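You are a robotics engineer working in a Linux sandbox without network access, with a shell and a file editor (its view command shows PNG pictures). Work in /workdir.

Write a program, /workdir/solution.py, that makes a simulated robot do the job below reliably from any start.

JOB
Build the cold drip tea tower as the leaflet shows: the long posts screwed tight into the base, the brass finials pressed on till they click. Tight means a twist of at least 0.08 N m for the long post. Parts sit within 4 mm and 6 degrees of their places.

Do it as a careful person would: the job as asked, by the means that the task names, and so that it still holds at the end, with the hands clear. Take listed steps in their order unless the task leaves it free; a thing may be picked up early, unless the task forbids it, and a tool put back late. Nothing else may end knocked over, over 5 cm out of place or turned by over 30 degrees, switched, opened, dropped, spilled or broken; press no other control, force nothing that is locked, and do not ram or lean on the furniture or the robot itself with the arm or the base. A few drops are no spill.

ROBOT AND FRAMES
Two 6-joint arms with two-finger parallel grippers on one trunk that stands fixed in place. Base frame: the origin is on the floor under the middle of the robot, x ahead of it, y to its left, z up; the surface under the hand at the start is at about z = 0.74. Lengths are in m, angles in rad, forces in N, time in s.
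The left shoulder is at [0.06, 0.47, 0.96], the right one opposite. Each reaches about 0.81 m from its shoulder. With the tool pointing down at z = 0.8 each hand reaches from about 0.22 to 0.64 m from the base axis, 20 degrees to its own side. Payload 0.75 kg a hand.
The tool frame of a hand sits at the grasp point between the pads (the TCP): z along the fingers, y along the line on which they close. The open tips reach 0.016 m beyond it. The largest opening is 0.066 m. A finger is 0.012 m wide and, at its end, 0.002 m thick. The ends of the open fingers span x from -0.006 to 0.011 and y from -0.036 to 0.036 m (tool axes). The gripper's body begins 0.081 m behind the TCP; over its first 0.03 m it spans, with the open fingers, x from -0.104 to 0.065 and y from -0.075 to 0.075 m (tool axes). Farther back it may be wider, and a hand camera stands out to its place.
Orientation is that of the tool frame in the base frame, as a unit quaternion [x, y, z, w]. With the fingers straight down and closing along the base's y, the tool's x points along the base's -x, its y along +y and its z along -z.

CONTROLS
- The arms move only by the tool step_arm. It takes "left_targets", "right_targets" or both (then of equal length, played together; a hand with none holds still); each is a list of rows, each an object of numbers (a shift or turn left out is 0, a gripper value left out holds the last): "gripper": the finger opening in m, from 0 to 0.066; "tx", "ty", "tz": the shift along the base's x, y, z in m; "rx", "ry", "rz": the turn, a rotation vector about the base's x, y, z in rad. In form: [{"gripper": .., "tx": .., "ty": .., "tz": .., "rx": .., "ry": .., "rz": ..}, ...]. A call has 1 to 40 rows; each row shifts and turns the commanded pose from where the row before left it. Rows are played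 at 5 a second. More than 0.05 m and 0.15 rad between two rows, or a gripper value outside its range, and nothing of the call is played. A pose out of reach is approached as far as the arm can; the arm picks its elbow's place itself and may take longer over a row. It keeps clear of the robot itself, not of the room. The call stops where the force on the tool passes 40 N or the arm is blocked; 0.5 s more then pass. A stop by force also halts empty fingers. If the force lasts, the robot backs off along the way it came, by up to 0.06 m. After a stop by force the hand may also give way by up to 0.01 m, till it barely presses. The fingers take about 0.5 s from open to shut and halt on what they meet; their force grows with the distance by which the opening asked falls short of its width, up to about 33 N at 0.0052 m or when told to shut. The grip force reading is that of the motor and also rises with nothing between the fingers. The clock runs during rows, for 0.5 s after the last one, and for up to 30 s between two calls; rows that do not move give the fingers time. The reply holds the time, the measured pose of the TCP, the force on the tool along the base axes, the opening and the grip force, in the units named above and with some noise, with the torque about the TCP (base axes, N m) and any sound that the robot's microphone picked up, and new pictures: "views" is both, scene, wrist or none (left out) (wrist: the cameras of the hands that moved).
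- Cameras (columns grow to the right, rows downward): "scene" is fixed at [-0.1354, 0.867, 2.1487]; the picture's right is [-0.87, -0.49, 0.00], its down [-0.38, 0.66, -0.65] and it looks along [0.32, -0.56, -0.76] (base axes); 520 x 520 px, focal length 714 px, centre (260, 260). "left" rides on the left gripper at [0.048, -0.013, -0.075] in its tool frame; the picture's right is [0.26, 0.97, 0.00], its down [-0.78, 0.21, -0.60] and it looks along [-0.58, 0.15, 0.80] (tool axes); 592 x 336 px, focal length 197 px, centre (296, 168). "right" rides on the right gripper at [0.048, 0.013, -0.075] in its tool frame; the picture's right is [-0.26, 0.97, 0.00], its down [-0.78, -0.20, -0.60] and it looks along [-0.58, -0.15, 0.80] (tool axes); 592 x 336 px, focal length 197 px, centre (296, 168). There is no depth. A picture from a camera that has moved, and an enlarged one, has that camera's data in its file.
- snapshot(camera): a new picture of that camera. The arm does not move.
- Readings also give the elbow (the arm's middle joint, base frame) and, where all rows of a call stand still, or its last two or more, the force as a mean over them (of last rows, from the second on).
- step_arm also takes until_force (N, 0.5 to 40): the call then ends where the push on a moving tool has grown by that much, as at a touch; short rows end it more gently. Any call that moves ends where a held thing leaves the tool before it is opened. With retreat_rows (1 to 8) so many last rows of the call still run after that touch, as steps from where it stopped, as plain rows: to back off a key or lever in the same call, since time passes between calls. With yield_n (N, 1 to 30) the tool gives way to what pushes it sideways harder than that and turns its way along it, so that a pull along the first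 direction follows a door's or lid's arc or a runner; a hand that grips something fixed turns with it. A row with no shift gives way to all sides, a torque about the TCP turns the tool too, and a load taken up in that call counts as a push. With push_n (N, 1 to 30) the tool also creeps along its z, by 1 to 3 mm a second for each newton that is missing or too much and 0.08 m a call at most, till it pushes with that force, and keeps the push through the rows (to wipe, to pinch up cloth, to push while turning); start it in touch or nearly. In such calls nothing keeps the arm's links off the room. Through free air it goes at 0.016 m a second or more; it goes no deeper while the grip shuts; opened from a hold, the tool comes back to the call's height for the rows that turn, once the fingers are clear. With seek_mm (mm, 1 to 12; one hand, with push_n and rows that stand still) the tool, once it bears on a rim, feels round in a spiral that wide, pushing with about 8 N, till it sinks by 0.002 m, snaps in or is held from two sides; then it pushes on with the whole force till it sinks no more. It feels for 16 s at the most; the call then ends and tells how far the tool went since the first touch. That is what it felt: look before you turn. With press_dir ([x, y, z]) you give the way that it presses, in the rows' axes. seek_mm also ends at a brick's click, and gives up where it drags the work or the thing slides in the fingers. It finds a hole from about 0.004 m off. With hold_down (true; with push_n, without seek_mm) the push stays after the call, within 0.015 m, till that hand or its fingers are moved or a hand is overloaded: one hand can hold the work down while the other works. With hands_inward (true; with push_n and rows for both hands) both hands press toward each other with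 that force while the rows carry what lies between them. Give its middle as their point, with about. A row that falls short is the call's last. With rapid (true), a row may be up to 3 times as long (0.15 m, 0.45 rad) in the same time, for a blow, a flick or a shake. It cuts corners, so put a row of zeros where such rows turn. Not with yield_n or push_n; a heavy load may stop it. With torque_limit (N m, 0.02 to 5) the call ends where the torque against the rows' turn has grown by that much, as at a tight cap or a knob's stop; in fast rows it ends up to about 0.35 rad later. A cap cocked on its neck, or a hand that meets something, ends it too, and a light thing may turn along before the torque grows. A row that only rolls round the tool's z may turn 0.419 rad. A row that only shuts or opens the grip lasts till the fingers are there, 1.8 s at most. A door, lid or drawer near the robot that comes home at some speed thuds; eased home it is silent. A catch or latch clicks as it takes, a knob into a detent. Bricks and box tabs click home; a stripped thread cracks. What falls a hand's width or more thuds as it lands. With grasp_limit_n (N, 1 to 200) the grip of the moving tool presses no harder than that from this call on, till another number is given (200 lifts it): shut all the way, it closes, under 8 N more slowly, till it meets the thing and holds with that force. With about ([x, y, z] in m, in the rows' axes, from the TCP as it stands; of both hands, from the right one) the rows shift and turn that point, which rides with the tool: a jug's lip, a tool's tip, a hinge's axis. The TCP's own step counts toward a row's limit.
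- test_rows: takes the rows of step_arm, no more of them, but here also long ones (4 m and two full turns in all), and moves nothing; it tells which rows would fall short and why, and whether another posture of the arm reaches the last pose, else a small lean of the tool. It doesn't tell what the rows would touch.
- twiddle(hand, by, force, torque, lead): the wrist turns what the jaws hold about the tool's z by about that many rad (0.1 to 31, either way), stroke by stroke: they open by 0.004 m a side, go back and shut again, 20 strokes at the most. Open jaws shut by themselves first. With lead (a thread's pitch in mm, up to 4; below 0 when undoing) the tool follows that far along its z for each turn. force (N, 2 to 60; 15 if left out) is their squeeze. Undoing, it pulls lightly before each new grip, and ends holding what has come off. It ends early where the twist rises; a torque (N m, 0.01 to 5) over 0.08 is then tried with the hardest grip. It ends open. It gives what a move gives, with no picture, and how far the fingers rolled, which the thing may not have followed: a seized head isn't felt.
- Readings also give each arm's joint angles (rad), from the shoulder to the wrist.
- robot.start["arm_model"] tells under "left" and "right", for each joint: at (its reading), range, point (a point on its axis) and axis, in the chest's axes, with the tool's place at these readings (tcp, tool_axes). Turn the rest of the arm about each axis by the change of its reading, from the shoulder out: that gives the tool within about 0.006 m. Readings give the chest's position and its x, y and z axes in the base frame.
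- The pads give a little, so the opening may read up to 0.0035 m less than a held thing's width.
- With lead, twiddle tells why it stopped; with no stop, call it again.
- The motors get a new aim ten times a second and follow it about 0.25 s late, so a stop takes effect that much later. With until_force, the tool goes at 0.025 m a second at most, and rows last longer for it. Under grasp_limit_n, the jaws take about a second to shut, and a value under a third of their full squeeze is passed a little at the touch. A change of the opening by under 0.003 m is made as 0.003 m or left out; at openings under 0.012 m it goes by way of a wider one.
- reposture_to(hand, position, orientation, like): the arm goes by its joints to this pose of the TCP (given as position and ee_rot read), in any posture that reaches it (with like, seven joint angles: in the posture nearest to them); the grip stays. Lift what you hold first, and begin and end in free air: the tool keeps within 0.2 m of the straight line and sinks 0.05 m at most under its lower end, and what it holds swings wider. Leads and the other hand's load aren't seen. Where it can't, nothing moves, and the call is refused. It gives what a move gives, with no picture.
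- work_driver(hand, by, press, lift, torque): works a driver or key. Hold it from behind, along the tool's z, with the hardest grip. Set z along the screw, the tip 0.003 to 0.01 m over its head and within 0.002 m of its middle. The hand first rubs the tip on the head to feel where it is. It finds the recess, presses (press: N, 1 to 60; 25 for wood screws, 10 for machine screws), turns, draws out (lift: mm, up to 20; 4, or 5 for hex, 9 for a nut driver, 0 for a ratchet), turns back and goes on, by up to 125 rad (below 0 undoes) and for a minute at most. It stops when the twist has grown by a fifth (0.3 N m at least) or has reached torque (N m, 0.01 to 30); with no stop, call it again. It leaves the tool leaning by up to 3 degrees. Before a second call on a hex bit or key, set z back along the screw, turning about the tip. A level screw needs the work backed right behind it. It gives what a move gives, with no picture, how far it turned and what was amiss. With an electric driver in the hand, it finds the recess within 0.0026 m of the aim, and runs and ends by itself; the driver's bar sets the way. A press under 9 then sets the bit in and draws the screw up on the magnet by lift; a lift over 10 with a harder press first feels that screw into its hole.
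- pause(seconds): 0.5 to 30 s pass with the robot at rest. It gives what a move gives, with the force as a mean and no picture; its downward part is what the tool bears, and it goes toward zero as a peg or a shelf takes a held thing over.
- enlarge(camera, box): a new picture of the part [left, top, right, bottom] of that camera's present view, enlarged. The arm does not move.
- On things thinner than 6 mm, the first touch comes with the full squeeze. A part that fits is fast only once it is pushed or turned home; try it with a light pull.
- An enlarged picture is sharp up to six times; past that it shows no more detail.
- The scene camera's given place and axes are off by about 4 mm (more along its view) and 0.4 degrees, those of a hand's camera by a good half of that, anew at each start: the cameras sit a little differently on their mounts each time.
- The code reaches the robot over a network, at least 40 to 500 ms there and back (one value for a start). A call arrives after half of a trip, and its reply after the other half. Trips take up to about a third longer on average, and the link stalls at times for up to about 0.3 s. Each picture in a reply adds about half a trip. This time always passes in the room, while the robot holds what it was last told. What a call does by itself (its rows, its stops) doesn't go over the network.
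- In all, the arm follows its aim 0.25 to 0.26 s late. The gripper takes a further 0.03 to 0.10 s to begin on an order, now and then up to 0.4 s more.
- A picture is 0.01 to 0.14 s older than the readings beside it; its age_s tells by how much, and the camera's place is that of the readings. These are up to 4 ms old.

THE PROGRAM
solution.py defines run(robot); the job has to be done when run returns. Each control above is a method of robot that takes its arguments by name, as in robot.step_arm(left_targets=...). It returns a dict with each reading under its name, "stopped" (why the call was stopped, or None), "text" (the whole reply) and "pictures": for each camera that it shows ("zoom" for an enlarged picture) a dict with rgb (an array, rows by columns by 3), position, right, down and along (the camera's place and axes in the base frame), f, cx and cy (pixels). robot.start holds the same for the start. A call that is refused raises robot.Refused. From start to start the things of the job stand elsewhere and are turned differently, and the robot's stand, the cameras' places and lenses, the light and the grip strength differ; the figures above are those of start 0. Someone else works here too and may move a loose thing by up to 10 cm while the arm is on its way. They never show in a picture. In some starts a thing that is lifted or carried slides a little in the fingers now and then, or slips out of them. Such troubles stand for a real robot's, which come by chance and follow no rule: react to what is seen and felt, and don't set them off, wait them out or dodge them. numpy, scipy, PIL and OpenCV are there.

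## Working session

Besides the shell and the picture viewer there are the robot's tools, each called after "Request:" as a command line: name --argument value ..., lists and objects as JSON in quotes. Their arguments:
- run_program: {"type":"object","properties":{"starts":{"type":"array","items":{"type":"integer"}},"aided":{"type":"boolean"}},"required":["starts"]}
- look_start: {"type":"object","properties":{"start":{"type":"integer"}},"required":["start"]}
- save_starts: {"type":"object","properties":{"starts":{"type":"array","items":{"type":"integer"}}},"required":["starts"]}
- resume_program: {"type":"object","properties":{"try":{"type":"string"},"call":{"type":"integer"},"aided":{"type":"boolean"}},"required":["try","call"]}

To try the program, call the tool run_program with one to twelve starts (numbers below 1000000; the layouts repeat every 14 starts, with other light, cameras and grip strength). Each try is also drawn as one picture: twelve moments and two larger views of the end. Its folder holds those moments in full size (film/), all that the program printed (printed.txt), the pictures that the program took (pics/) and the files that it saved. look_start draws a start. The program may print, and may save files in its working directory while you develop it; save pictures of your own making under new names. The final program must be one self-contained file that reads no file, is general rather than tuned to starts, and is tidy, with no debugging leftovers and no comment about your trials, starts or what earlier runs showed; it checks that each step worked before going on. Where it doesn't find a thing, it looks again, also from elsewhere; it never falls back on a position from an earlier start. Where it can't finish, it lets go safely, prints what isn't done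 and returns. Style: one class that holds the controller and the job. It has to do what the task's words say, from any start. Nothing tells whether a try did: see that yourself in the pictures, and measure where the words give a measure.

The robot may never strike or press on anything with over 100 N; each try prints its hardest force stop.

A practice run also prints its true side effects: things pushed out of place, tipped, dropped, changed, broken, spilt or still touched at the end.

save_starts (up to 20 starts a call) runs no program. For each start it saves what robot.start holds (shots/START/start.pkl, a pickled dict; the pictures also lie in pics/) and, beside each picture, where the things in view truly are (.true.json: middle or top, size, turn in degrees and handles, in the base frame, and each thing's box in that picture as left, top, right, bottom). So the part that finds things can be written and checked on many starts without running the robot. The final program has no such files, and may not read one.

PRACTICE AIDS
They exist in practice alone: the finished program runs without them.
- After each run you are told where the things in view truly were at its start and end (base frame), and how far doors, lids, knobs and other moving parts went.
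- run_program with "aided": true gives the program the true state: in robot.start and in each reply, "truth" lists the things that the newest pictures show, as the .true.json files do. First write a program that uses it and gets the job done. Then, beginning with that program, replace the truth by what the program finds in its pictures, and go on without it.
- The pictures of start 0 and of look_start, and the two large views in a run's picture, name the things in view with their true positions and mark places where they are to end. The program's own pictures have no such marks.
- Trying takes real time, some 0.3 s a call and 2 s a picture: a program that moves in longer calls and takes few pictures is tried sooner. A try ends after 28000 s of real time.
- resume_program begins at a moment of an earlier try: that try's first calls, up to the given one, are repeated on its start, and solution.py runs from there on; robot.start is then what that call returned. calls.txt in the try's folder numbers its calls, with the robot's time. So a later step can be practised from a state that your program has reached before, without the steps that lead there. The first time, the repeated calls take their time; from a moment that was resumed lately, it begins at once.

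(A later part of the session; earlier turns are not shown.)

```bash
cd /workdir/dev; cat p0_math.py p1_shapes.py
```

```text
"""Builds the cold drip tea tower with two soft arms, guided by model-based vision.

The parts are bodies of revolution of known size. Their outlines are fitted to the
pictures, which gives the places of the parts and calibrates the cameras and the arms.
Lengths are in m, angles in rad and forces in N; the drawings of the parts are in mm.
"""
from contextlib import suppress
from types import SimpleNamespace as Record

import cv2
import numpy as np
from scipy.optimize import linear_sum_assignment
from scipy.spatial.distance import cdist
from scipy.spatial.transform import Rotation

MM = 1e-3
UP = np.array([0.0, 0.0, 1.0])
HANDS = ("left", "right")
JOINTS = [0, 1, 3, 4, 5, 6]
OPEN = 0.066
PLATFORM = (.20, .845)
FINGERTIP = np.array([.011, 0, .016])
LENS = np.array([.048, 0, -.075])
APPROACH = .05
LIFT = .045
STOPOVER = 3
SQUARE = .02
IN_HAND = (.0015, .0005, .0015, .012, .03, .012)
AZIMUTHS = np.arange(36) * np.pi / 18
TILTS = np.r_[0:1:.08, 1.05:2.5:.12]
SAG = np.array([0, .022, .010, 0, .004, 0])
PARKED = np.array([.2, -.75, 2.0, 0, 1.5, 0])
ASIDE = np.array([1.5, -.75, 2.0, 0, 1.5, 0])
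# Stations of the calibration tour: reach, height and turn of the arm off the base, and the hand's tilt, swing and roll.
TOUR = [(.53, 1.03, 0, .7, 0, 2.3), (.42, 1.03, .1, .15, 0, 0), (.53, 1.03, .25, .7, .2, -2.3), (.5, 1.0, -.1, .5, .6, .8),
        (.5, 1.0, -.1, .5, -.6, -.8), (.45, 1.0, 0, .45, 0, 0), (.5, 1.05, .55, .7, 0, 2.3), (.33, 1.05, .55, .15, 0, 0)]
REACHES = np.array([.6, .6, .45, .15, .22, .1])
# An arm's errors: joint zeros (6), place of the shoulder (3), camera mount (6), give of three joints under load.
ARM_DOUBT = np.diag([.02, .02, .02, .04, .04, .05, *[.008] * 3, *[.0025] * 3, *[.005] * 3, .002, .003, .006])
STIFFNESS = np.array([43, 265, 227, 10.4, 37, 10.4])


# ---------------------------------------------------------------- geometry

def unit(v):
    return v / np.maximum(np.linalg.norm(v, axis=-1, keepdims=True), 1e-12)


def norm(v):
    return np.linalg.norm(v, axis=-1)


def wrap(angle):
    return (angle + np.pi) % (2 * np.pi) - np.pi


def turn(vector):
    return Rotation.from_rotvec(vector).as_matrix()


def turn_of(matrix):
    return Rotation.from_matrix(matrix).as_rotvec()


def about(axis, angle):
    """Rotation matrices about the x (0), y (1) or z (2) axis."""
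    angle = np.asarray(angle, float)
    i, j = (axis + 1) % 3, (axis + 2) % 3
    m = np.zeros(angle.shape + (3, 3))
    m[..., axis, axis] = 1
    m[..., i, i] = m[..., j, j] = np.cos(angle)
    m[..., j, i] = np.sin(angle)
    m[..., i, j] = -np.sin(angle)
    return m


def heading(angle):
    return about(2, angle)[..., 0]


def pose(position, rotation=np.eye(3)):
    position = np.asarray(position, float)
    m = np.zeros(np.broadcast_shapes(position.shape[:-1], rotation.shape[:-2]) + (4, 4))
    m[..., :3, :3], m[..., :3, 3], m[..., 3, 3] = rotation, position, 1
    return m


def place(frame):
    return frame[..., :3, 3]


def apply(frame, points):
    return points @ np.swapaxes(frame[..., :3, :3], -1, -2) + frame[..., None, :3, 3]


def shifted(frame, shift):
    return pose(place(frame) + shift, frame[..., :3, :3])


def nudged(frame, twist):
    """The frame shifted and turned about its own origin, along the base's axes."""
    return pose(place(frame) + twist[:3], turn(twist[3:]) @ frame[:3, :3])


def twist_between(start, goal):
    return np.r_[place(goal) - place(start), turn_of(goal[:3, :3] @ start[:3, :3].T)]


def between(start, goal, fractions):
    twist = np.outer(fractions, twist_between(start, goal))
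    return pose(place(start) + twist[:, :3], turn(twist[:, 3:]) @ start[:3, :3])


def lean(frame):
    return np.arccos(np.clip(frame[2, 2], -1, 1))


def yaw(frame):
    return np.arctan2(frame[1, 0], frame[0, 0])


def swung(frame, axis_point, angles):
    """The frame turned by each of the angles about the upright axis through that point."""
    return pose(axis_point, about(2, angles)) @ shifted(frame, -axis_point)


def tool_axes(azimuth, tilt, roll=0.0):
    """Fingers leaning from straight down by tilt toward azimuth, rolled about themselves."""
    return about(2, azimuth) @ about(1, np.pi - np.asarray(tilt)) @ about(2, roll)


def backed(frames, distance):
    return shifted(frames, -distance * frames[..., :3, 2])


def motion(things, frame, *sigmas):
    """A way in which things may be off: as one with the frame, by so much along and about its axes."""
    axes = frame[:3, :3]
    return [(thing, np.block([[axes, np.cross(axes.T, place(thing.frame) - place(frame)).T], [0 * axes, axes]]) * sigmas)
            for thing in things]


def wobble(thing, shift, angle):
    return motion([thing], thing.frame, *[shift] * 3, *[angle] * 3)


def slide(things, frame, shift, angle, rise=.0001, tilt=.001):
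    """The motion of things that rest on the table."""
    return motion(things, pose(place(frame)), shift, shift, rise, tilt, tilt, angle)


# ---------------------------------------------------------------- arm kinematics

def make_arm(name, model, chest):
    """Link sizes and limits from the robot's model, with both arms in one sign convention."""
    points, axes = np.array(model["point"]) + chest, np.array(model["axis"])
    tcp = np.array(model["tcp"]) + chest
    sign = np.ones(6)
    sign[[0, 3, 5]] = np.sign([axes[0, 2], axes[4] @ (points[5] - points[3]), axes[6] @ (tcp - points[5])])
    at = sign * np.array(model["at"])[JOINTS]
    return Record(
        name=name, sign=sign, shoulder=points[1], side=np.sign(points[1, 1]),
        upper=(points[3] - points[1]) @ about(2, at[0]) @ about(1, at[1]) * [1, 0, 1],
        fore=norm(points[5] - points[3]), hand=norm(tcp - points[5]),
        limits=np.sort(sign[:, None] * np.array(model["range"])[JOINTS]),
        errors=np.zeros(len(ARM_DOUBT)), doubt=ARM_DOUBT,
        # A joint rests at its command plus its sag, short of that by the play in which friction holds it.
        sag=SAG.copy(), play=np.array([.006, .014, .009, .003, .003, .005]),
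        joints=at, command=at, opening=OPEN, width=OPEN, held=None, hold=None, grasp=None, lens=None)


def forward(arm, q):
    """Tool frame, joint axes and a point on each axis at the joint angles q."""
    q = np.moveaxis(np.asarray(q), -1, 0)
    waist = about(2, q[0])
    elbow = arm.shoulder + waist @ about(1, q[1]) @ arm.upper
    fore = waist @ about(1, q[1] + q[2]) @ about(2, q[3])
    wrist = elbow + arm.fore * fore[..., 2]
    tool = fore @ about(1, q[4]) @ about(2, q[5])
    shoulder = np.broadcast_to(arm.shoulder, elbow.shape)
    axes = np.stack([waist[..., 2], waist[..., 1], waist[..., 1], fore[..., 2], fore[..., 1], tool[..., 2]], -2)
    points = np.stack([shoulder, shoulder, elbow, wrist, wrist, wrist], -2)
    return pose(wrist + arm.hand * tool[..., 2], tool), axes, points


def jacobian(arm, q, point=None):
    frame, axes, points = forward(arm, q)
    point = place(frame) if point is None else point
    return np.vstack([np.cross(axes, point - points).T, axes.T])


def gravity_load(arm, q):
    """Rough torques that the arm's weight puts on the shoulder, the elbow and the wrist."""
    frame, axes, points = forward(arm, q)
    elbow, wrist = points[..., 2, :], points[..., 3, :]
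    masses = [(8, .25 * arm.shoulder + .75 * elbow), (7, .4 * elbow + .6 * wrist), (7, .55 * wrist + .45 * place(frame))]
    return np.stack([sum(-w * np.cross(axes[..., j, :], c - points[..., j, :])[..., 2] for w, c in masses[k:])
                     for k, j in enumerate((1, 2, 4))], -1)


def misreading(arm, q):
    """By how much the true joint angles exceed their readings."""
    error = np.broadcast_to(arm.errors[:6], np.shape(q)).copy()
    error[..., [1, 2, 4]] += arm.errors[15:] * gravity_load(arm, q)
    return error


def true_frame(arm, q):
    return shifted(forward(arm, q + misreading(arm, q))[0], arm.errors[6:9])


def solve(arm, frames):
    """The joint angles for these tool frames, with the elbow up and the wrist bent down."""
    to_wrist = place(frames) - arm.hand * frames[..., :3, 2] - arm.shoulder
    reach, upper = norm(to_wrist), norm(arm.upper)
    crook = np.arctan2(arm.upper[0], arm.upper[2])
    bend = np.arccos(np.clip((reach ** 2 - upper ** 2 - arm.fore ** 2) / (2 * upper * arm.fore), -1, 1))
    waist = np.arctan2(to_wrist[..., 1], to_wrist[..., 0])
    lift = np.arccos(to_wrist[..., 2] / reach) - np.arctan2(arm.fore * np.sin(bend), upper + arm.fore * np.cos(bend))
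    m = np.swapaxes(about(2, waist) @ about(1, lift + bend), -1, -2) @ frames[..., :3, :3]
    return np.stack([waist, lift - crook, bend + crook, np.arctan2(m[..., 1, 2], m[..., 0, 2]),
                     np.arccos(np.clip(m[..., 2, 2], -1, 1)), np.arctan2(m[..., 2, 1], -m[..., 2, 0])], -1)


def inverse(arm, frames):
    """The joint readings that truly put the tool at these frames."""
    q = solve(arm, shifted(frames, -arm.errors[6:9]))
    return q - misreading(arm, q)


def margin(arm, q):
    """How far the joints keep from their limits, from full stretch and from the straight wrist."""
    low, high = arm.limits[:, 0] + .15, arm.limits[:, 1] - .15
    low[2:5], high[2:4] = (.5, -2.0, .17), (2.4, 2.0)
    return np.minimum(q - low, high - q).min(-1)


def joints_read(arm, reply):
    """The joint readings, sharpened by the finer readings of the tool and the elbow."""
    q = arm.sign * np.array(reply[arm.name + "_joint angles"])[JOINTS]
    frame, _, points = forward(arm, q)
    read = pose(reply[arm.name + "_position"], Rotation.from_quat(reply[arm.name + "_ee_rot"]).as_matrix())
    slopes = np.vstack([jacobian(arm, q), jacobian(arm, q, points[2])[:3] * [1, 1, 0, 0, 0, 0], np.eye(6)])
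    gaps = np.r_[twist_between(frame, read), reply[arm.name + "_elbow"] - points[2], np.zeros(6)]
    weights = 1 / np.repeat([.00015, .0007, .00015, .0009], [3, 3, 3, 6])
    return q + np.linalg.lstsq(slopes * weights[:, None], gaps * weights, rcond=None)[0]


def camera_frame(arm, q):
    return true_frame(arm, q) @ nudged(arm.lens, arm.errors[9:15])


def camera_slopes(arm, q):
    """How the hand camera's frame moves with each of the arm's errors."""
    true_q = q + misreading(arm, q)
    tool = forward(arm, true_q)[0]
    joints = jacobian(arm, true_q, place(tool @ arm.lens))
    return np.hstack([joints, np.eye(6, 3), np.kron(np.eye(2), tool[:3, :3]),
                      joints[:, [1, 2, 4]] * gravity_load(arm, q)])


# ---------------------------------------------------------------- drawings of the parts

BOARD = MM * np.array([185, 410, 10])
FIELD = BOARD[:2] + .07
TABLE = .74
RAISED = {"shelf": .012, "long post": .007}
GLASSWARE = ("flask", "glass", "globe")
# The share of its outline that has to show for an opaque part, and for glassware, to count as found.
FOUND = (.6, .45)
KIT = {"base": 1, "shelf": 2, "short post": 3, "long post": 3, "glass": 1, "globe": 1, "flask": 1, "lid": 1, "finial": 3}
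OUTLINE, FACE, FOOT = range(3)
DARK, LIGHT = 1, -1
HOLES = 66 * MM * heading(np.arange(3) * 2 * np.pi / 3)


def rim(r, z, side=1, cap=1, mode=OUTLINE, shade=0, centre=(0, 0, 0)):
    """Samples of a circular edge between a wall (side 1 outer, -1 inner) and a flat face (cap 1 up, -1 down).

    It counts where it is an OUTLINE, wherever the flat FACE shows, or as the FOOT of a wall.
    shade tells if the material is DARK or LIGHT against what lies beyond the edge.
    """
    n = int(np.clip(2 * r, 14, 100))
    out = heading(np.arange(n) * 2 * np.pi / n)
    return np.c_[centre + MM * (r * out + z * UP), out, np.tile([side, cap, mode, shade], (n, 1))]


def wall(r0, z0, r1, z1, shade=0):
    """Samples of the outline of a cylinder or cone: radius, height, slope and shade."""
    n = int(np.clip(np.hypot(r1 - r0, z1 - z0) / 2, 2, 50))
    t = (np.arange(n) + .5) / n
    return np.c_[MM * (r0 + t * (r1 - r0)), MM * (z0 + t * (z1 - z0)), np.tile([(r1 - r0) / (z1 - z0), shade], (n, 1))]


def filling(solids):
    """Balls (x, y, z, radius) that line the solids."""
    balls = []
    for outer, bottom, top, *_ in solids:
        size = min(outer, 12, max((top - bottom) / 2, 8))
        for z in np.linspace(min(bottom + size, (bottom + top) / 2), max(top - size, (bottom + top) / 2), int((top - bottom) / 18) + 1):
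            for r in np.arange(outer - size, max(outer - 60, -1), -24):
                n = int(r / 3.5) + 1
                balls += [(*(r * out[:2]), z, size) for out in heading(np.arange(n) * 2 * np.pi / n)]
    return MM * np.array(balls)


def drawing(rims, walls, opaque, clear=()):
    """The opaque and the clear solids are tubes: outer radius, bottom, top and inner radius."""
    solids = [(*solid, 0)[:4] for solid in (*opaque, *clear)]
    return Record(rims=np.vstack(rims + [np.zeros((0, 10))]), walls=np.vstack(walls + [np.zeros((0, 4))]),
                  solids=MM * np.array(solids), opaque=len(opaque), balls=filling(solids),
                  height=MM * max(s[2] for s in solids), radius=MM * max(s[0] for s in solids))


def post_drawing(foot, shoulder, top, rims=(), walls=(), solids=()):
    return drawing([rim(9.4, shoulder), rim(9.4, foot, cap=-1), rim(3.4, top), *rims],
                   [wall(9.4, foot + 2, 9.4, shoulder - 1), wall(4.9, shoulder + 2, 4.9, top - 4), *walls],
                   [(9.4, foot, shoulder), (4.9, shoulder, top - 3), (3.4, shoulder, top), *solids])


def dark_lip(outer, inner, z):
    return [rim(outer, z, mode=FACE, shade=DARK), rim(inner, z, side=-1, mode=FACE, shade=DARK)]


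DRAWINGS = {
    "base": drawing([rim(82, 17.5, shade=DARK), rim(46, 22, mode=FACE, shade=LIGHT), rim(42, 22, side=-1, mode=FACE, shade=LIGHT)]
                    + [rim(4.35, 18, side=-1, mode=FACE, shade=LIGHT, centre=c) for c in HOLES],
                    [], [(82, 0, 18), (46, 18, 22, 42)]),
    "shelf": drawing([rim(82, 10, shade=DARK), rim(82, 0, cap=-1, shade=DARK), rim(28.2, 10, side=-1, shade=DARK)]
                     + [rim(5.5, 10, side=-1, mode=FACE, centre=c) for c in HOLES], [], [(82, 0, 10, 28.2)]),
    "long post": post_drawing(9, 134, 158, walls=[wall(3.9, 1.5, 3.9, 8)], solids=[(3.9, 0, 9)]),
    "short post": post_drawing(0, 85, 105, [rim(9.4, 15, mode=FOOT)]),
    "flask": drawing(dark_lip(24, 21.2, 90), [], [],
                     [(40, 0, 30), (34, 30, 42), (28, 42, 54), (23, 54, 62), (21, 62, 78), (24, 78, 90)]),
    "globe": drawing(dark_lip(24, 21.2, 126) + [rim(34, 40, mode=FACE), rim(34, 36, cap=-1), rim(25.5, 26.5, cap=-1)],
                     [wall(2, 1, 4.5, 7)],
                     [(2.5, 0, 4), (5, 4, 27), (25.5, 27, 36), (33.5, 36, 44), (38, 44, 51), (43, 51, 58), (46, 58, 84),
                      (39, 84, 94), (29, 94, 104), (24, 104, 126, 21.2)]),
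    "glass": drawing([rim(32.5, 34), rim(32.5, 30, cap=-1), rim(23.8, 44, shade=DARK), rim(24, 1.5, cap=-1, shade=DARK)]
                     + dark_lip(27, 24.5, 72), [wall(24, 3, 24, 43, shade=DARK)], [(24, 2, 44), (32.5, 30, 34, 27)], [(27, 0, 72)]),
    "lid": drawing([rim(26, 13, shade=DARK), rim(26, 8, cap=-1), rim(20.4, 0, cap=-1), rim(7.8, 31, mode=FACE)],
                   [wall(8.4, 14, 9.9, 27)], [(20.4, 0, 8), (26, 8, 13), (8.3, 13, 22), (9.4, 22, 29), (7.8, 29, 31)]),
    "finial": drawing([rim(10.5, 0, cap=-1), rim(10.5, 22.5)],
                      [wall(10.5, 1, 10.5, 12), wall(10.7, 13.8, 12, 17.3), wall(12, 17.7, 10.6, 22), wall(10, 22.9, 6, 25)],
                      [(10.5, 0, 22.5), (11.4, 16, 19.5), (7.5, 22, 24.4), (3, 24, 26)]),
    "rack": drawing([], [], [(21, 0, 15)]),
    "stand": drawing([], [], [(75, 0, 12)]),
    "cup": drawing([rim(37, 37), rim(29, 37, side=-1, mode=FACE), rim(37, 0, cap=-1)], [wall(37, 2, 37, 35)], [(37, 0, 37, 29)]),
}


def new_part(kind, frame=None):
    return Record(kind=kind, drawing=DRAWINGS[kind], frame=frame, lost=frame is None, seated=False, seen=0, match=0.0,
                  safe_at=np.zeros(3))


def resting(size, spots, tilt=0.0, azimuth=0.0):
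    """The frames of a part whose middle is over the spots as it rests there, tilted toward that azimuth."""
    axes = about(2, azimuth) @ about(1, tilt)
    radius, low, high = size.solids.T[:3]
    depth = np.max(radius * np.sin(tilt) - (np.array([low, high]) - size.height / 2) * np.cos(tilt))
    return pose(spots + depth * UP - size.height / 2 * axes[..., 2], axes)


def handling(heights, width, spare, squeeze, rise, depth=6, offset=0, skew=0, lip=-np.inf):
    """The ways to hold a part: tool frames in its frame, by way and azimuth, and how much each way is disliked.

    It is gripped at one of the heights, where it is that wide, and comes in from rise above its seat.
    depth moves the grip toward the fingertips and offset off the axis; skew centres a tilted finger in a hole.
    Clear glass shows only to a camera that is above its lip.
    """
    ways = [(height, tilt, roll, side) for height in heights for tilt in TILTS
            for roll in (0, np.pi) for side in {offset, -offset}]
    height, tilt, roll, side = np.array(ways).T[:, :, None]
    axes = tool_axes(AZIMUTHS, tilt, roll)
    pad = np.stack([3.5 + skew * tilt * np.cos(roll), side, np.full_like(side, depth)], -1)
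    tools = pose(MM * (height[..., None] * UP - (axes @ pad[..., None])[..., 0]), axes)
    blind = np.clip((lip + 20 - apply(tools, LENS[None])[..., 0, 2] / MM) / 5, 0, 6)
    return Record(tools=tools, width=MM * width, opening=min(MM * (width + spare), OPEN), squeeze=squeeze, rise=MM * rise,
                  dislike=1.5 * (roll > 0) + .025 * np.abs(height - heights[0]) + 2 * np.maximum(tilt - .8, 0) + blind)


HANDLING = {
    "long post": handling((68, 85, 105), 18.8, 16, 200, 35),
    "short post": handling((55, 70), 18.8, 16, 200, 40),
    "shelf": handling((5,), 55, 12, 200, 50, depth=8, offset=53.5, skew=8),
    "flask": handling((76, 82), 44, 16, 20, 170, lip=90),
    "glass": handling((55, 62), 54, 12, 20, 60, depth=3),
    "globe": handling((117,), 48, 18, 25, 60, lip=126),
    "finial": handling((16,), 23, 14, 200, 35, depth=10),
    "lid": handling((25.5,), 19, 16, 15, 35, depth=10),
}

# The leaflet's steps: the part, the height of its seat over the board, how deep it enters and if it goes on a post.
LEAFLET = [("long post", 14, 4, True), ("flask", 18, 4, False), ("shelf", 143, 24, False), ("glass", 123, 30, False),
           ("short post", 153, 14, True), ("shelf", 238, 20, False), ("finial", 248, 10, True),
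           ("globe", 212, 10, False), ("lid", 330, 8, False)]
THREAD = Record(length=5 * MM, angle=23.5)
```

```bash
cd /workdir/dev; cat p2_vision.py
```

```text
# ---------------------------------------------------------------- pictures

def picture_frame(picture):
    axes = np.array([picture["right"], picture["down"], picture["along"]]).T
    return pose(picture["position"], Rotation.from_matrix(axes).as_matrix())


def make_view(picture, camera):
    """A picture with its camera; several enlargements may share one camera."""
    rgb = np.asarray(picture["rgb"], np.float32)
    return Record(rgb=cv2.GaussianBlur(rgb, (0, 0), .7), camera=camera, f=picture["f"],
                  centre=np.array([picture["cx"], picture["cy"]]), size=np.array(rgb.shape[1::-1]),
                  hidden=np.zeros(rgb.shape[:2], np.uint8), slopes={})


def project(view, points):
    local = (points - place(view.camera.frame)) @ view.camera.frame[:3, :3]
    return view.centre + view.f * local[..., :2] / np.maximum(local[..., 2:], 1e-3), local[..., 2]


def pixels(image, uv):
    uv = np.clip(uv - .5, -5, 5000).astype(np.float32)
    return cv2.remap(image, uv[..., 0], uv[..., 1], cv2.INTER_LINEAR, borderMode=cv2.BORDER_REPLICATE)


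def hide(view, points):
    """Marks the convex hull of the points as covered by the robot."""
    uv, depth = project(view, points)
    if (depth > .004).sum() > 2:
        hull = cv2.convexHull(np.clip(uv[depth > .004], -9000, 9000).astype(np.int32))
        cv2.fillConvexPoly(view.hidden, hull, 1)


def in_sight(view, points):
    uv, depth = project(view, points)
    index = np.clip(uv, 0, view.size - 1).astype(int)
    inside = (depth > .015) & (uv > 3).all(-1) & (uv < view.size - 3).all(-1)
    return inside & (view.hidden[index[..., 1], index[..., 0]] == 0)


def behind(eye, points, part):
    """Which of the points does this part hide from the eye?"""
    back = np.linalg.inv(part.frame)
    start = apply(back, points)
    ray = apply(back, np.atleast_2d(eye)) - start
    rise = np.where(np.abs(ray[:, 2]) < 1e-9, 1e-9, ray[:, 2])
    nearest = -(start[:, :2] * ray[:, :2]).sum(1) / np.maximum((ray[:, :2] ** 2).sum(1), 1e-12)
    hit = np.zeros(len(points), bool)
    for outer, low, high, inner in part.drawing.solids[:part.drawing.opaque] + np.array([-.4, .4, -.4, .4]) * MM:
        t0, t1 = np.clip(np.sort([(low - start[:, 2]) / rise, (high - start[:, 2]) / rise], 0), 0, 1)
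        radii = [norm(start[:, :2] + t[:, None] * ray[:, :2]) for t in (np.clip(nearest, t0, t1), t0, t1)]
        hit |= (t1 > t0) & (radii[0] < outer) & (np.maximum(radii[1], radii[2]) > inner)
    return hit


def hiders(view, part, others):
    """Those of the others that may come between the camera and the part."""
    others = [other for other in others if other is not part and other.frame is not None and other.drawing.opaque]
    reach = [np.hypot(p.drawing.radius, p.drawing.height / 2) for p in (part, *others)]
    return [other for other, size in zip(others, reach[1:])
            if blocked(place(view.camera.frame), middle(part), middle(other)[None], size + reach[0])]


def outline(view, part, others=()):
    """The part's visible edge samples: place, normal in the picture (away from the material) and shade."""
    eye = apply(np.linalg.inv(part.frame), place(view.camera.frame)[None])[0]
    rims = part.drawing.rims
    points, out, (side, cap, mode, shade) = rims[:, :3], rims[:, 3:6], rims[:, 6:].T
    wall_shows, cap_shows = ((eye - points) * out).sum(1) * side > 0, (eye - points)[:, 2] * cap > 0
    keep = np.choose(mode.astype(int), [wall_shows ^ cap_shows, unit(eye - points)[:, 2] * cap > .1, wall_shows & cap_shows])
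    inward = np.where(cap_shows[:, None], -side[:, None] * out, -cap[:, None] * UP)
    inward[mode == FOOT] = cap[mode == FOOT, None] * UP
    rows = [np.c_[points, np.cross(UP, out), inward, shade][keep]]
    r, z, slope, shade = part.drawing.walls.T
    cosine = (r + slope * (eye[2] - z)) / max(norm(eye[:2]), 1e-6)
    for sign in (1, -1):
        out = heading(np.arctan2(eye[1], eye[0]) + sign * np.arccos(np.clip(cosine, -1, 1)))
        samples = np.c_[r[:, None] * out + z[:, None] * UP, slope[:, None] * out + UP, -out, shade]
        rows.append(samples[np.abs(cosine) < .98])
    rows = np.vstack(rows)
    points = apply(part.frame, rows[:, :3])
    keep = in_sight(view, points)
    for other in (part, *others):
        if keep.any():
            keep[keep] = ~behind(place(view.camera.frame), points[keep], other)
    rows, points = rows[keep], points[keep]
    uv = project(view, points)[0]
    along, inward = (project(view, points + 1e-4 * rows[:, k:k + 3] @ part.frame[:3, :3].T)[0] - uv for k in (3, 6))
    normal = unit(along[:, ::-1] * [1, -1])
    normal *= np.where((normal * inward).sum(1, keepdims=True) > 0, -1, 1)
    return Record(points=points, normal=normal, shade=rows[:, 9])


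def edge_support(view, edges, points, blur):
    """For many trial placements of the edge samples: how many of them the picture bears out, and how many it has in sight."""
    blur = round(max(blur, .5) * 2) / 2
    if blur not in view.slopes:
        smooth = cv2.GaussianBlur(view.rgb, (0, 0), blur)
        view.slopes = {blur: [(8 * cv2.Sobel(smooth, -1, *d)).astype(np.int16) for d in ((1, 0), (0, 1))]}
    uv = project(view, points)[0]
    gx, gy = (pixels(slope, uv) * np.float32(np.hypot(blur, 1) / 64) for slope in view.slopes[blur])
    nx, ny = edges.normal.T[:, :, None].astype(np.float32)
    across, along = gx * nx + gy * ny, gx * ny - gy * nx
    strength = norm(across) * (across.sum(-1) * edges.shade >= 0)
    aligned = np.clip(1 - 1.5 * norm(along) / (strength + 1e-3), 0, 1)
    visible = in_sight(view, points)
    return (np.clip((strength - 1.5) / 10, 0, 1) * aligned * visible).sum(1), visible.sum(1)


def find_edges(view, uv, edges, reach):
    """Distance in pixels from each sample to the likeliest edge along its normal, and whether there is one."""
    steps = np.arange(-np.ceil(reach.max()) - 1, np.ceil(reach.max()) + 1.1, .5)
    line = uv[:, None] + steps[None, :, None] * edges.normal[:, None]
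    sideways = edges.normal[:, None, ::-1] * [1, -1]
    colour = sum(pixels(view.rgb, line + k * sideways) for k in (-1, 0, 1)) / 3
    change, steps = colour[:, 2:] - colour[:, :-2], steps[2:-2]
    size = norm(change)
    before, at, after = size[:, :-2], size[:, 1:-1], size[:, 2:]
    peak = (at >= before) & (at > after) & (at > 4) & (change.sum(-1)[:, 1:-1] * edges.shade[:, None] >= 0)
    merit = peak * (np.abs(steps) <= reach[:, None]) * np.minimum(at, 40) * np.exp(-(steps / reach[:, None]) ** 2)
    best = np.arange(len(uv)), merit.argmax(1)
    bend = np.minimum(before[best] - 2 * at[best] + after[best], -1e-6)
    glare = .17 * np.sign(change.sum(-1)[:, 1:-1][best])
    return steps[best[1]] + .25 * np.clip((before[best] - after[best]) / bend, -2, 2) + glare, merit[best] > 0


def fit(views, parts, motions, others=(), slack=.003, gone=()):
    """Moves parts and cameras, in the given ways, so that the parts' outlines meet the pictures' edges.

    slack is how far off the outlines may be at first, and gone how far the first motions have gone already.
    Each part is told how many of its samples were in sight and which share of them was matched.
    Returns how far each motion went, in sigmas, and the covariance of that.
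    """
    ends = np.cumsum([way[0][1].shape[1] for way in motions])
    free, amounts = {}, np.zeros(ends[-1])
    for way, end in zip(motions, ends):
        for thing, twists in way:
            entry = free.setdefault(id(thing), Record(thing=thing, prior=thing.frame, twists=np.zeros((6, ends[-1]))))
            entry.twists[:, end - twists.shape[1]:end] = twists
    for scale in (1, .6, .35, .2, .1, 0, 0):
        samples = [np.zeros((0, 3 + len(amounts)))]
        for part in parts:
            part.seen = matched = 0
            for view in views:
                edges = outline(view, part, hiders(view, part, others or parts))
                if len(edges.points) < 3:
                    continue
                uv, depth = project(view, edges.points)
                noise = np.hypot(.3, .1 * MM * view.f / depth)
                reach = np.clip(scale * slack * view.f / depth, 1 + 3 * noise, 30)
                gap, found = find_edges(view, uv, edges, reach)
                part.seen += len(gap)
                matched += (found & (np.abs(gap) < 2.5 * noise)).sum()
                local = np.c_[edges.normal, -(edges.normal * (uv - view.centre)).sum(1) / view.f]
                push = (local * view.f / depth[:, None]) @ view.camera.frame[:3, :3].T
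                slope = np.zeros((len(gap), len(amounts)))
                for thing, sign in ((part, 1), (view.camera, -1)):
                    if id(thing) in free:
                        slope += sign * np.c_[push, np.cross(edges.points - place(thing.frame), push)] @ free[id(thing)].twists
                samples.append(np.c_[gap, noise, reach, slope][found])
            part.match = matched / max(part.seen, 1)
        samples = np.vstack(samples)
        (gap, noise, reach), slope = samples[:, :3].T, samples[:, 3:]
        step = np.zeros(len(amounts))
        for width in (1, .5, .3, .2):
            miss = (gap - slope @ step) / np.maximum(width * reach, noise)
            weighted = slope.T / (noise * (1 + miss ** 2)) ** 2
            knowledge = weighted @ slope + np.eye(len(amounts))
            step = np.linalg.solve(knowledge, weighted @ gap - amounts - np.pad(gone, (0, len(amounts) - len(gone))))
        amounts += step
        for entry in free.values():
            entry.thing.frame = nudged(entry.prior, entry.twists @ amounts)
    return amounts, np.linalg.inv(knowledge)


def support_at(views, part, frames, step, others=()):
    """The share of the part's outline that the views bear out at each of these nearby frames, which lie step apart."""
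    moves = frames @ np.linalg.inv(part.frame)
    tally = np.zeros((2, len(moves)))
    for view in views:
        edges = outline(view, part, hiders(view, part, others))
        if len(edges.points):
            if len(moves) > 50:
                edges = Record(**{name: values[::len(edges.points) // 70 + 1] for name, values in vars(edges).items()})
            blur = min(.4 * step * view.f / np.median(project(view, edges.points)[1]), 5)
            tally += np.hstack([edge_support(view, edges, apply(moves[k:k + 1000], edges.points), blur)
                                for k in range(0, len(moves), 1000)])
    return tally[0] / (tally[1] + 8)


def best_views(views, part, count):
    """The views that show the part largest."""
    points = np.array([place(part.frame), middle(part), top(part)])
    merits = [in_sight(view, points).mean() * view.f / max(project(view, points)[1][1], .05) for view in views]
    return [views[k] for k in np.argsort(merits)[::-1][:count] if merits[k] > 0]


def scan(views, part, frames, step, others):
    """The support at like frames spread over the table, taken patch by patch since the outline changes."""
    patches = np.unique(np.floor(place(frames)[:, :2] / .09), axis=0, return_inverse=True)[1].ravel()
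    support = np.zeros(len(frames))
    for patch in range(patches.max() + 1):
        inside = frames[patches == patch]
        part.frame = inside.mean(0)
        support[patches == patch] = support_at(best_views(views, part, 3), part, inside, step, others)
    return support


def lattice(step, *halves):
    ticks = [np.arange(-round(half / step), round(half / step) + 1) * step for half in halves]
    return np.stack(np.meshgrid(*ticks, indexing="ij"), -1).reshape(-1, len(halves))


def swivel(views, parts, half, step):
    """Turns the views' camera to where the outlines of the parts find the most support."""
    camera = views[0].camera
    turns = turn(lattice(step, half, half, half))
    total = np.zeros(len(turns))
    for view in views:
        for part in parts:
            edges = outline(view, part, [p for p in parts if p is not part])
            if len(edges.points):
                trials = (edges.points - place(camera.frame)) @ turns + place(camera.frame)
                total += edge_support(view, edges, trials, .5 * step * view.f)[0]
    camera.frame = pose(place(camera.frame), turns[total.argmax()] @ camera.frame[:3, :3])


# ---------------------------------------------------------------- the robot's bulk

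# Sections of a finger: z, its span along x, and that along y from the pad's face.
FINGER = np.array([(16, -1, 11, 0, 3), (0, -7, 14, 0, 9), (-20, -14, 17, 1, 16), (-45, -25, 28, 3, 24), (-62, -27, 28, 4, 25)])


def finger_corners(opening, sign):
    """Corners of the convex hull of one finger, with some room round it, in the tool frame."""
    return MM * np.array([(x, sign * (opening / 2 / MM + y), z + 2) for z, x0, x1, y0, y1 in FINGER
                          for x in (x0 - 2, x1 + 1) for y in (y0 - 1, y1 + 1)])


def finger_edges():
    """Small balls along the edges of a finger."""
    balls = []
    for z, size in ((15, 1), (9, 1), (3, 2), (-5, 3), (-14, 4), (-25, 6), (-38, 9), (-55, 11)):
        x0, x1, y0, y1 = (np.interp(-z, -FINGER[:, 0], column) for column in FINGER.T[1:])
        across = (y0 + size, y1 - size) if size < 9 else ((y0 + y1) / 2,)
        balls += [(x, y, z, size) for x in (x0 + size, x1 - size) for y in across]
    return np.array(balls)


FINGER_EDGES = finger_edges()
FINGER_CORE = np.array([(5, 1.5, 14.5, 1.5), (3, 5, -3, 5), (2, 8, -17, 7), (0, 12, -35, 10), (0, 15, -55, 12), (-3, 15, -70, 18)])
EDGE_BALLS = 2 * len(FINGER_EDGES)
FINGER_BALLS = EDGE_BALLS + 2 * len(FINGER_CORE)


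def hand_balls(opening, side):
    """Balls (x, y, z, radius) in the tool frame that fill the hand; the fingers' edges and cores come first."""
    fingers = [(balls + [0, opening / 2 / MM, 0, 0]) * [1, sign, 1, 1] for balls in (FINGER_EDGES, FINGER_CORE) for sign in (1, -1)]
    balls = [(x, y, -95, 18) for x in (-12, 8) for y in (-62, -38, -13, 13, 38, 62)]
    balls += [(55, -13 * side, -85, 16), (32, -13 * side, -87, 10), (-45, 0, -110, 16)]
    balls += [(x, y, z, 20) for x, z in ((-75, -112), (-92, -100)) for y in (-8, 8)]
    balls += [(0, 0, -120, 32), (0, 0, -150, 36), (0, 0, -180, 38), (0, 0, -210, 38)]
    return MM * np.vstack(fingers + [balls])


def arm_balls(arm, q, opening):
    """Centres of the balls that fill the hand and the arm at the readings q, and their radii."""
    frame, _, points = forward(arm, q + misreading(arm, q))
    hand = hand_balls(opening, arm.side)
    t = np.linspace(0, .87, 7)[:, None]
    links = [(1 - t) * points[..., k, None, :] + t * points[..., k + 1, None, :] for k in (2, 1)]
    radii = np.r_[hand[:, 3], .055, .045, .035, .035, .04, .04, .04, .06, .045, .04, .04, .04, .04, .055]
    return np.concatenate([apply(frame, hand[:, :3])] + links, -2) + arm.errors[6:9], radii


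def gap_to(part, centres, radii):
    """Distance from each ball to the part's solids; for far balls it is only a lower bound."""
    size = part.drawing
    gaps = norm(centres - middle(part)) - np.hypot(size.radius, size.height / 2) - radii
    near = gaps < .04
    local = (centres[near] - place(part.frame)) @ part.frame[:3, :3]
    r, z = norm(local[:, :2]), local[:, 2]
    outer, low, high, inner = size.solids.T[:, :, None]
    dr, dz = np.maximum(r - outer, np.where(inner > 0, inner - r, -1)), np.maximum(low - z, z - high)
    apart = np.hypot(np.maximum(dr, 0), np.maximum(dz, 0)) + np.minimum(np.maximum(dr, dz), 0)
    gaps[near] = apart.min(0) - np.broadcast_to(radii, near.shape)[near]
    return gaps


def middle(part):
    return place(part.frame) + part.frame[:3, 2] * part.drawing.height / 2


def top(part):
    return place(part.frame) + part.frame[:3, 2] * part.drawing.height


def landmark(part):
    """The point round which the part's drawn edges lie."""
    return place(part.frame) + part.frame[:3, 2] * part.drawing.rims[:, 2].mean()


def trust(part):
    """How well the last fit bore the part out."""
    return part.match * part.seen / (part.seen + 20)


def askew(part, twist):
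    """How much the twist turns the part in ways that matter."""
    return norm(twist[3:5]) + 2 * abs(twist[5]) * (part.kind == "shelf")


def overlap(part, other):
    balls = part.drawing.balls
    return gap_to(other, apply(part.frame, balls[:, :3]), balls[:, 3]).min() < -.008


def blocked(eyes, points, centres, radii):
    """Does any ball lie across the line of sight from each eye to its point?"""
    ray, to_ball = (points - eyes)[..., None, :], centres - eyes[..., None, :]
    t = np.clip((to_ball * ray).sum(-1) / (ray * ray).sum(-1), 0, 1)
    return (norm(to_ball - t[..., None] * ray) < radii).any(-1)
```

```bash
cd /workdir/dev; cat p3_ctl.py p4_plan.py
```

```text
class Setback(Exception):
    """A step did not work out."""


class TowerBuilder:
    """Controls both arms and builds the tower."""

    def __init__(self, robot):
        self.robot = robot
        self.now = robot.start
        chest = np.array(self.now["chest position"])
        self.arms = [make_arm(name, self.now["arm_model"][name], chest) for name in HANDS]
        self.left, self.right = self.arms
        self.clicks = 0
        self.take_in(self.now)
        for arm in self.arms:
            arm.command = arm.joints
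            arm.lens = np.linalg.inv(forward(arm, arm.joints)[0]) @ picture_frame(self.now["pictures"][arm.name])
        self.optics = {name: make_view(picture, None) for name, picture in self.now["pictures"].items()}
        self.scene = Record(name="scene", frame=picture_frame(self.now["pictures"]["scene"]))
        self.parts = [new_part(kind) for kind, count in KIT.items() for _ in range(count)]
        self.base, self.fixtures = self.parts[0], []
        self.base.seated, self.home = True, None
        self.board, self.leaflet = np.array([.47, 0, TABLE + BOARD[2]]), .225
        self.steps = [Record(kind=kind, height=height * MM, entry=entry * MM, offset=offset, part=None, turned=0, done=False)
                      for kind, height, entry, on_post in LEAFLET for offset in (HOLES if on_post else [np.zeros(3)])]
        self.chance = np.random.default_rng(0)

    # ------------------------------------------------------------ talking to the robot

    def call(self, control, **arguments):
        try:
            reply = getattr(self.robot, control)(**arguments)
        except self.robot.Refused as refusal:
            raise Setback(f"{control} was refused: {refusal}") from refusal
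        self.clicks += any(sound in str(reply.get("heard")) for sound in ("snap", "click"))
        if "left_position" in reply:
            self.take_in(reply)
        return reply

    def take_in(self, reply):
        self.now = reply
        for arm in self.arms:
            arm.joints = joints_read(arm, reply)
            arm.width = reply[arm.name + "_width"]
            arm.force = np.array(reply[arm.name + "_contact_force"])
            arm.frame = true_frame(arm, arm.joints)
            if arm.held:
                arm.held.frame = arm.frame @ arm.hold

    def other(self, arm):
        return self.right if arm is self.left else self.left

    # ------------------------------------------------------------ moving

    def send(self, arm, commands, opening=None, **options):
        """Plays joint commands, one a row; the opening is set in the first row."""
        frames = forward(arm, np.vstack([arm.command, commands]))[0]
        rows = []
        for start, goal in zip(frames, frames[1:]):
            twist = twist_between(start, goal)
            pieces = int(max(norm(twist[:3]) / .048, norm(twist[3:]) / .145)) + 1
            rows += [dict(zip(("tx", "ty", "tz", "rx", "ry", "rz"), (twist / pieces).tolist())) for _ in range(pieces)]
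        if opening is not None:
            rows[0]["gripper"] = arm.opening = float(opening)
        arm.command = np.array(commands[-1])
        for k in range(0, len(rows), 40):
            reply = self.call("step_arm", **{arm.name + "_targets": rows[k:k + 40]}, **options)
            if reply["stopped"]:
                for each in self.arms:
                    each.command = each.joints
                raise Setback(f"the {arm.name} arm was {reply['stopped']}")

    def follow(self, arm, path, wait=0, learn=True, **options):
        """Drives the joints along a path of readings, leading each by as much as its friction holds it back."""
        start = at = arm.joints
        command, way, commands = arm.command, np.zeros(6), []
        for q in path:
            moves = np.abs(q - at) > .001
            way, at = np.where(moves, np.sign(q - at), way), np.where(moves, q, at)
            command = np.where(way != 0, q - arm.sag + way * arm.play, command)
            commands.append(command)
        self.send(arm, [arm.command] * wait + commands + [command], **options)
        if learn:
            self.learn_sag(arm, way * (np.abs(arm.joints - start) > .003), .6)

    def learn_sag(self, arm, way, trust):
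        """Updates the sag from where the joints have come to rest after sliding this way."""
        lag = arm.joints - arm.command
        arm.sag = np.where(way != 0, arm.sag + trust * (lag + way * arm.play - arm.sag), arm.sag)
        arm.sag = np.clip(arm.sag, lag - arm.play - .002, lag + arm.play + .002)

    def line(self, arm, start, goal, step=.02):
        """Joint readings, one a row, along the straight way between two frames."""
        twist = twist_between(start, goal)
        rows = int(max(norm(twist[:3]) / step, norm(twist[3:]) / (5 * step))) + 1
        return inverse(arm, between(start, goal, np.arange(1, rows + 1) / rows))

    def glide(self, arm, goal, step=.01, **options):
        self.follow(arm, self.line(arm, arm.frame, goal, step), **options)

    def nudge(self, arm, point, shift, step=.004, learn=True, **options):
        """Shifts a point that rides with the tool. The command does not turn, so the arm moves at its finest."""
        start, aim = arm.joints, forward(arm, arm.command)[0]
        lag = start - arm.command
        low, high = np.minimum(arm.sag - arm.play, lag) - lag, np.maximum(arm.sag + arm.play, lag) - lag
        to_joints = np.linalg.inv(jacobian(arm, arm.command))[:, :3]
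        to_point = jacobian(arm, start + misreading(arm, start), point - arm.errors[6:9])[:3]
        rows, move, moves = int(norm(shift) / step) + 1, np.zeros(3), []
        for k in range(1, rows + 1):
            for _ in range(80):
                slide = np.clip(0, to_joints @ move + low, to_joints @ move + high)
                move = move + .5 * (shift * k / rows - to_point @ slide)
            moves.append(move)
        self.send(arm, solve(arm, shifted(aim, np.array(moves + [move]))), **options)
        if learn:
            went = arm.joints - start
            self.learn_sag(arm, np.sign(went) * (np.abs(went) > .002) * (went * slide > 0), .7)

    def settle(self, arm, goal, within, tries=2):
        """Nudges the tool till it is that near the goal."""
        for _ in range(tries):
            if norm(goal - place(arm.frame)) > within:
                self.nudge(arm, place(arm.frame), goal - place(arm.frame))

    def swing(self, arm, way, pace):
        """Moves the joints straight from waypoint to waypoint, starting and ending softly."""
        path = [arm.joints[None]]
        for q in way:
            start = path[-1][-1]
            rows = int(np.abs((q - start) * [1.5, 1.5, 1.5, 1, 1, .8]).max() / pace * 1.3) + 2
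            t = np.arange(1, rows + 1)[:, None] / rows
            path.append(start + (t - .1 * np.sin(2 * np.pi * t)) * (q - start))
        self.follow(arm, np.vstack(path[1:]), learn=False)

    def resync(self, arm, goal):
        """Ends a move at these joints by an absolute command, since relative rows drift."""
        arm.sag = SAG.copy()
        q = goal - arm.sag
        frame = forward(arm, q)[0]
        self.call("reposture_to", hand=arm.name, position=place(frame).tolist(),
                  orientation=Rotation.from_matrix(frame[:3, :3]).as_quat().tolist(),
                  like=np.insert(arm.sign * q, 2, 0).tolist())
        arm.command = q

    def grip(self, arm, opening, **options):
        self.send(arm, [arm.command], opening=opening, **options)

    # ------------------------------------------------------------ looking

    def camera_of(self, arm):
        return Record(name=arm.name, frame=camera_frame(arm, arm.joints), arm=arm, joints=arm.joints)

    def shoot(self, camera, centre=None, half=None):
        """A new picture, enlarged round the ball of that centre and half size if one is given."""
        whole = self.optics[camera.name]
        whole.camera = camera
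        if centre is None:
            picture = self.call("snapshot", camera=camera.name)["pictures"][camera.name]
        else:
            uv, depth = project(whole, centre)
            extent = whole.size * np.clip(half * whole.f / max(depth, .01) / whole.size[1], 1 / 12, .5)
            uv = np.clip(uv, extent, whole.size - extent)
            picture = self.call("enlarge", camera=camera.name, box=np.r_[uv - extent, uv + extent].tolist())["pictures"]["zoom"]
        view = make_view(picture, camera)
        self.mask_robot(view, centre)
        return view

    def mask_robot(self, view, subject=None):
        """Marks where the arms cover the picture; what lies behind the subject covers nothing of it."""
        eye = place(view.camera.frame)
        corners = np.vstack([lattice(1, 1, 1, 1)[:13], lattice(1, 1, 1, 1)[14:]])
        for arm in self.arms:
            centres, radii = arm_balls(arm, arm.joints, arm.width)
            if arm.name == view.camera.name:
                for sign in (1, -1):
                    hide(view, apply(arm.frame, finger_corners(arm.width, sign)))
                continue
            for centre, radius in zip(centres, radii):
                if subject is None or norm(centre - eye) - radius < norm(subject - eye) + .02:
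                    hide(view, centre + (radius + .002) * unit(corners))

    def carried(self, part):
        return any(part is arm.held for arm in self.arms)
    # ------------------------------------------------------------ keeping clear

    def room_gaps(self, centres, radii, spare=()):
        """Distance from each ball to the table, leaflet, next workplace, platform and all things but those spared."""
        x, y, z = np.moveaxis(centres - self.board, -1, 0)
        off_board = (np.abs(x) > BOARD[0] + radii) | (np.abs(y) > BOARD[1] + radii)
        gaps = np.min([z + BOARD[2] * off_board, self.leaflet + .25 * np.clip(z, 0, .5) - x,
                       np.max([.57 - np.abs(y), z - .17, .28 - centres[..., 0]], 0)], 0) - radii
        gaps = np.minimum(gaps, np.maximum(centres[..., 0] - PLATFORM[0], centres[..., 2] - PLATFORM[1]) - radii)
        for part in self.parts + self.fixtures:
            if part.frame is not None and not self.carried(part) and not any(part is other for other in spare):
                gaps = np.minimum(gaps, gap_to(part, centres, radii))
        return gaps

    def bulk(self, arm, q):
        """Balls that fill the arm and what it carries."""
        centres, radii = arm_balls(arm, q, arm.width)
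        if arm.held:
            balls = arm.held.drawing.balls
            centres = np.concatenate([centres, apply(true_frame(arm, q) @ arm.hold, balls[:, :3])], -2)
            radii = np.r_[radii, balls[:, 3]]
        return centres, radii

    def arm_gaps(self, arm, centres, radii, joints=None):
        """Distance from each set of balls to the other arm, as it stands or at those joints."""
        other = self.other(arm)
        there, sizes = (balls[EDGE_BALLS:] for balls in self.bulk(other, other.joints if joints is None else joints))
        gaps = [(cdist(one[EDGE_BALLS:], there) - sizes - radii[EDGE_BALLS:, None]).min() for one in centres]
        return np.array(gaps) - .015

    def clearance(self, arm, q):
        centres, radii = self.bulk(arm, q)
        return np.minimum(self.room_gaps(centres, radii).min(-1), self.arm_gaps(arm, centres, radii))

    def passable(self, arm, starts, goals, ends):
        """Which straight joint moves keep clear? Near the ends (joints, clearance) less room is asked."""
        starts, goals = np.broadcast_arrays(starts, goals)
        counts = (np.abs((goals - starts) * REACHES).sum(-1) / .025).astype(int) + 2
        q = np.concatenate([np.linspace(a, b, n) for a, b, n in zip(starts, goals, counts)])
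        frames = true_frame(arm, q)
        wanted = np.min([gap - .002 + .25 * norm((q - end) * REACHES) for end, gap in ends] + [np.full(len(q), .022)], 0)
        fine = np.concatenate([self.clearance(arm, q[k:k + 500]) for k in range(0, len(q), 500)]) > wanted
        if arm.held and arm.held.kind in GLASSWARE:
            fine &= (frames @ arm.hold)[:, 2, 2] > np.cos(lean(arm.held.frame) + .25)
        return np.logical_and.reduceat(fine, np.cumsum(counts) - counts)

    def route(self, arm, goal):
        """Waypoints of a free way to these joints, or None."""
        start = arm.joints
        ends = [(q, self.clearance(arm, q[None])[0]) for q in (start, goal)]
        if self.passable(arm, start[None], goal[None], ends)[0]:
            return [goal]
        first, last = true_frame(arm, start), true_frame(arm, goal)
        for scatter in (.03, .06, .1, .14):
            vias = between(first, last, np.clip(self.chance.uniform(-.3, 1.3, 120), 0, 1))
            rise = self.chance.uniform(0, 4 * scatter, (120, 1)) * UP
            vias = backed(vias, self.chance.uniform(0, 2 * scatter, (120, 1)))
            vias = inverse(arm, shifted(vias, self.chance.normal(0, scatter, (120, 3)) * [1, 1, 0] + rise))
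            if not arm.held:
                vias[::3] = start + self.chance.uniform(0, 1, (40, 1)) * (goal - start)
                vias[::3, 1:] += self.chance.uniform(.1, 1, (40, 1)) * (PARKED - vias[::3])[:, 1:]
            vias = vias[margin(arm, vias) > 0]
            vias = vias[self.clearance(arm, vias) > .025][:45]
            if not len(vias):
                continue
            out, back = vias[self.passable(arm, start, vias, ends)], vias[self.passable(arm, vias, goal, ends)]
            pairs = np.array([(a, b) for a in out for b in back]).reshape(-1, 2, 6)
            length = sum(norm((a - b) * REACHES) for a, b in ((start, pairs[:, 0]), (pairs[:, 0], pairs[:, 1]), (pairs[:, 1], goal)))
            pairs = pairs[np.argsort(length + .1 * (pairs[:, 0] != pairs[:, 1]).any(-1))[:80]]
            for k in range(0, len(pairs), 16):
                for a, b in pairs[k:k + 16][self.passable(arm, pairs[k:k + 16, 0], pairs[k:k + 16, 1], ends)]:
                    return [a, goal] if (a == b).all() else [a, b, goal]
        return None

    def travel(self, arm, goal, may_displace=True):
        """Moves the arm through free air to these joints; the other arm makes way if it has to."""
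        other = self.other(arm)
        may_displace = may_displace and not other.held
        crowded = may_displace and self.arm_gaps(arm, *self.bulk(arm, goal[None]))[0] < .02
        way = None if crowded else self.route(arm, goal)
        if way is None and may_displace:
            self.park(other)
            way = self.route(arm, goal)
        if way is None:
            raise Setback(f"the {arm.name} arm finds no free way")
        self.move(arm, way)

    def move(self, arm, way):
        self.swing(arm, way, .09 if arm.held else .14)
        self.resync(arm, way[-1])

    def park(self, arm, posture=PARKED):
        goal = posture * [arm.side, 1, 1, 1, 1, 1]
        if np.abs(arm.joints - goal).max() > .1:
            self.travel(arm, goal, may_displace=False)

    def viewpoints(self, arm, points, distance, elevation, azimuth, reserved, room):
        """Joints from which the hand's camera sees the points, near that distance, elevation and (either) azimuth.

        They keep clear of the other arm at its present and its reserved joints.
        """
        count, target, other = 2500, np.mean(points, 0), self.other(arm)
        home = np.arctan2(*(arm.shoulder - target)[1::-1])
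        turned, raised = home + self.chance.uniform(-1.7, 1.7, count), self.chance.uniform(.05, 1.55, count)
        far = distance * np.exp(self.chance.uniform(-.15, .7, count))
        axes = tool_axes(turned + np.pi, np.pi / 2 - raised, self.chance.normal(0, 1, count))
        axes = axes @ turn(self.chance.normal([.08 * arm.side, .3, 0], .1, (count, 3)))
        eyes = target + far[:, None] * (np.cos(raised)[:, None] * heading(turned) + np.sin(raised)[:, None] * UP)
        q = np.vstack([arm.joints, inverse(arm, pose(eyes - axes @ place(arm.lens), axes))])
        cameras = true_frame(arm, q) @ arm.lens
        eyes, sight = place(cameras), apply(np.linalg.inv(cameras), target[None])[:, 0]
        away = unit(eyes - target)
        cost = 2 * np.abs(np.log(norm(sight) / distance)) + 1.5 * np.abs(np.arcsin(away[:, 2]) - elevation)
        cost += .6 * norm((q - arm.joints) * REACHES) - .6 * (np.arange(len(q)) == 0)
        if azimuth is not None:
            cost += 1.5 * np.abs(np.sin(np.arctan2(away[:, 1], away[:, 0]) - azimuth))
        aimed = (np.abs(sight[:, 0]) < .6 * sight[:, 2]) & (np.abs(sight[:, 1] + .3 * sight[:, 2]) < .3 * sight[:, 2])
        keep = np.nonzero((margin(arm, q) > 0) & aimed)[0]
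        keep = keep[np.argsort(cost[keep])[:500]]
        keep = keep[self.clearance(arm, q[keep]) > room]
        for joints in reserved:
            keep = keep[self.arm_gaps(arm, *self.bulk(arm, q[keep]), joints) > .02]
        centres, radii = arm_balls(other, reserved[0] if len(reserved) else other.joints, other.width)
        for point in points:
            hidden = blocked(eyes[keep], point, centres, radii + .003)
            for part in self.parts:
                if part.frame is not None and not self.carried(part) and gap_to(part, point[None], 0.0)[0] > .001:
                    hidden |= behind(eyes[keep], np.tile(point, (len(keep), 1)), part)
            cost[keep] += 6 * hidden / len(points)
        return q[keep[np.argsort(cost[keep])[:4]]]

    def look_from(self, arm, points, distance, elevation, azimuth=None, reserved=(), room=.025):
        """Brings the hand's camera to a viewpoint. Tells whether it got to one."""
        for q in self.viewpoints(arm, np.atleast_2d(points), distance, elevation, azimuth, reserved, room):
            if (q == arm.joints).all():
                return True
            way = self.route(arm, q)
            if way is not None:
                self.move(arm, way)
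                return True
        return False
```

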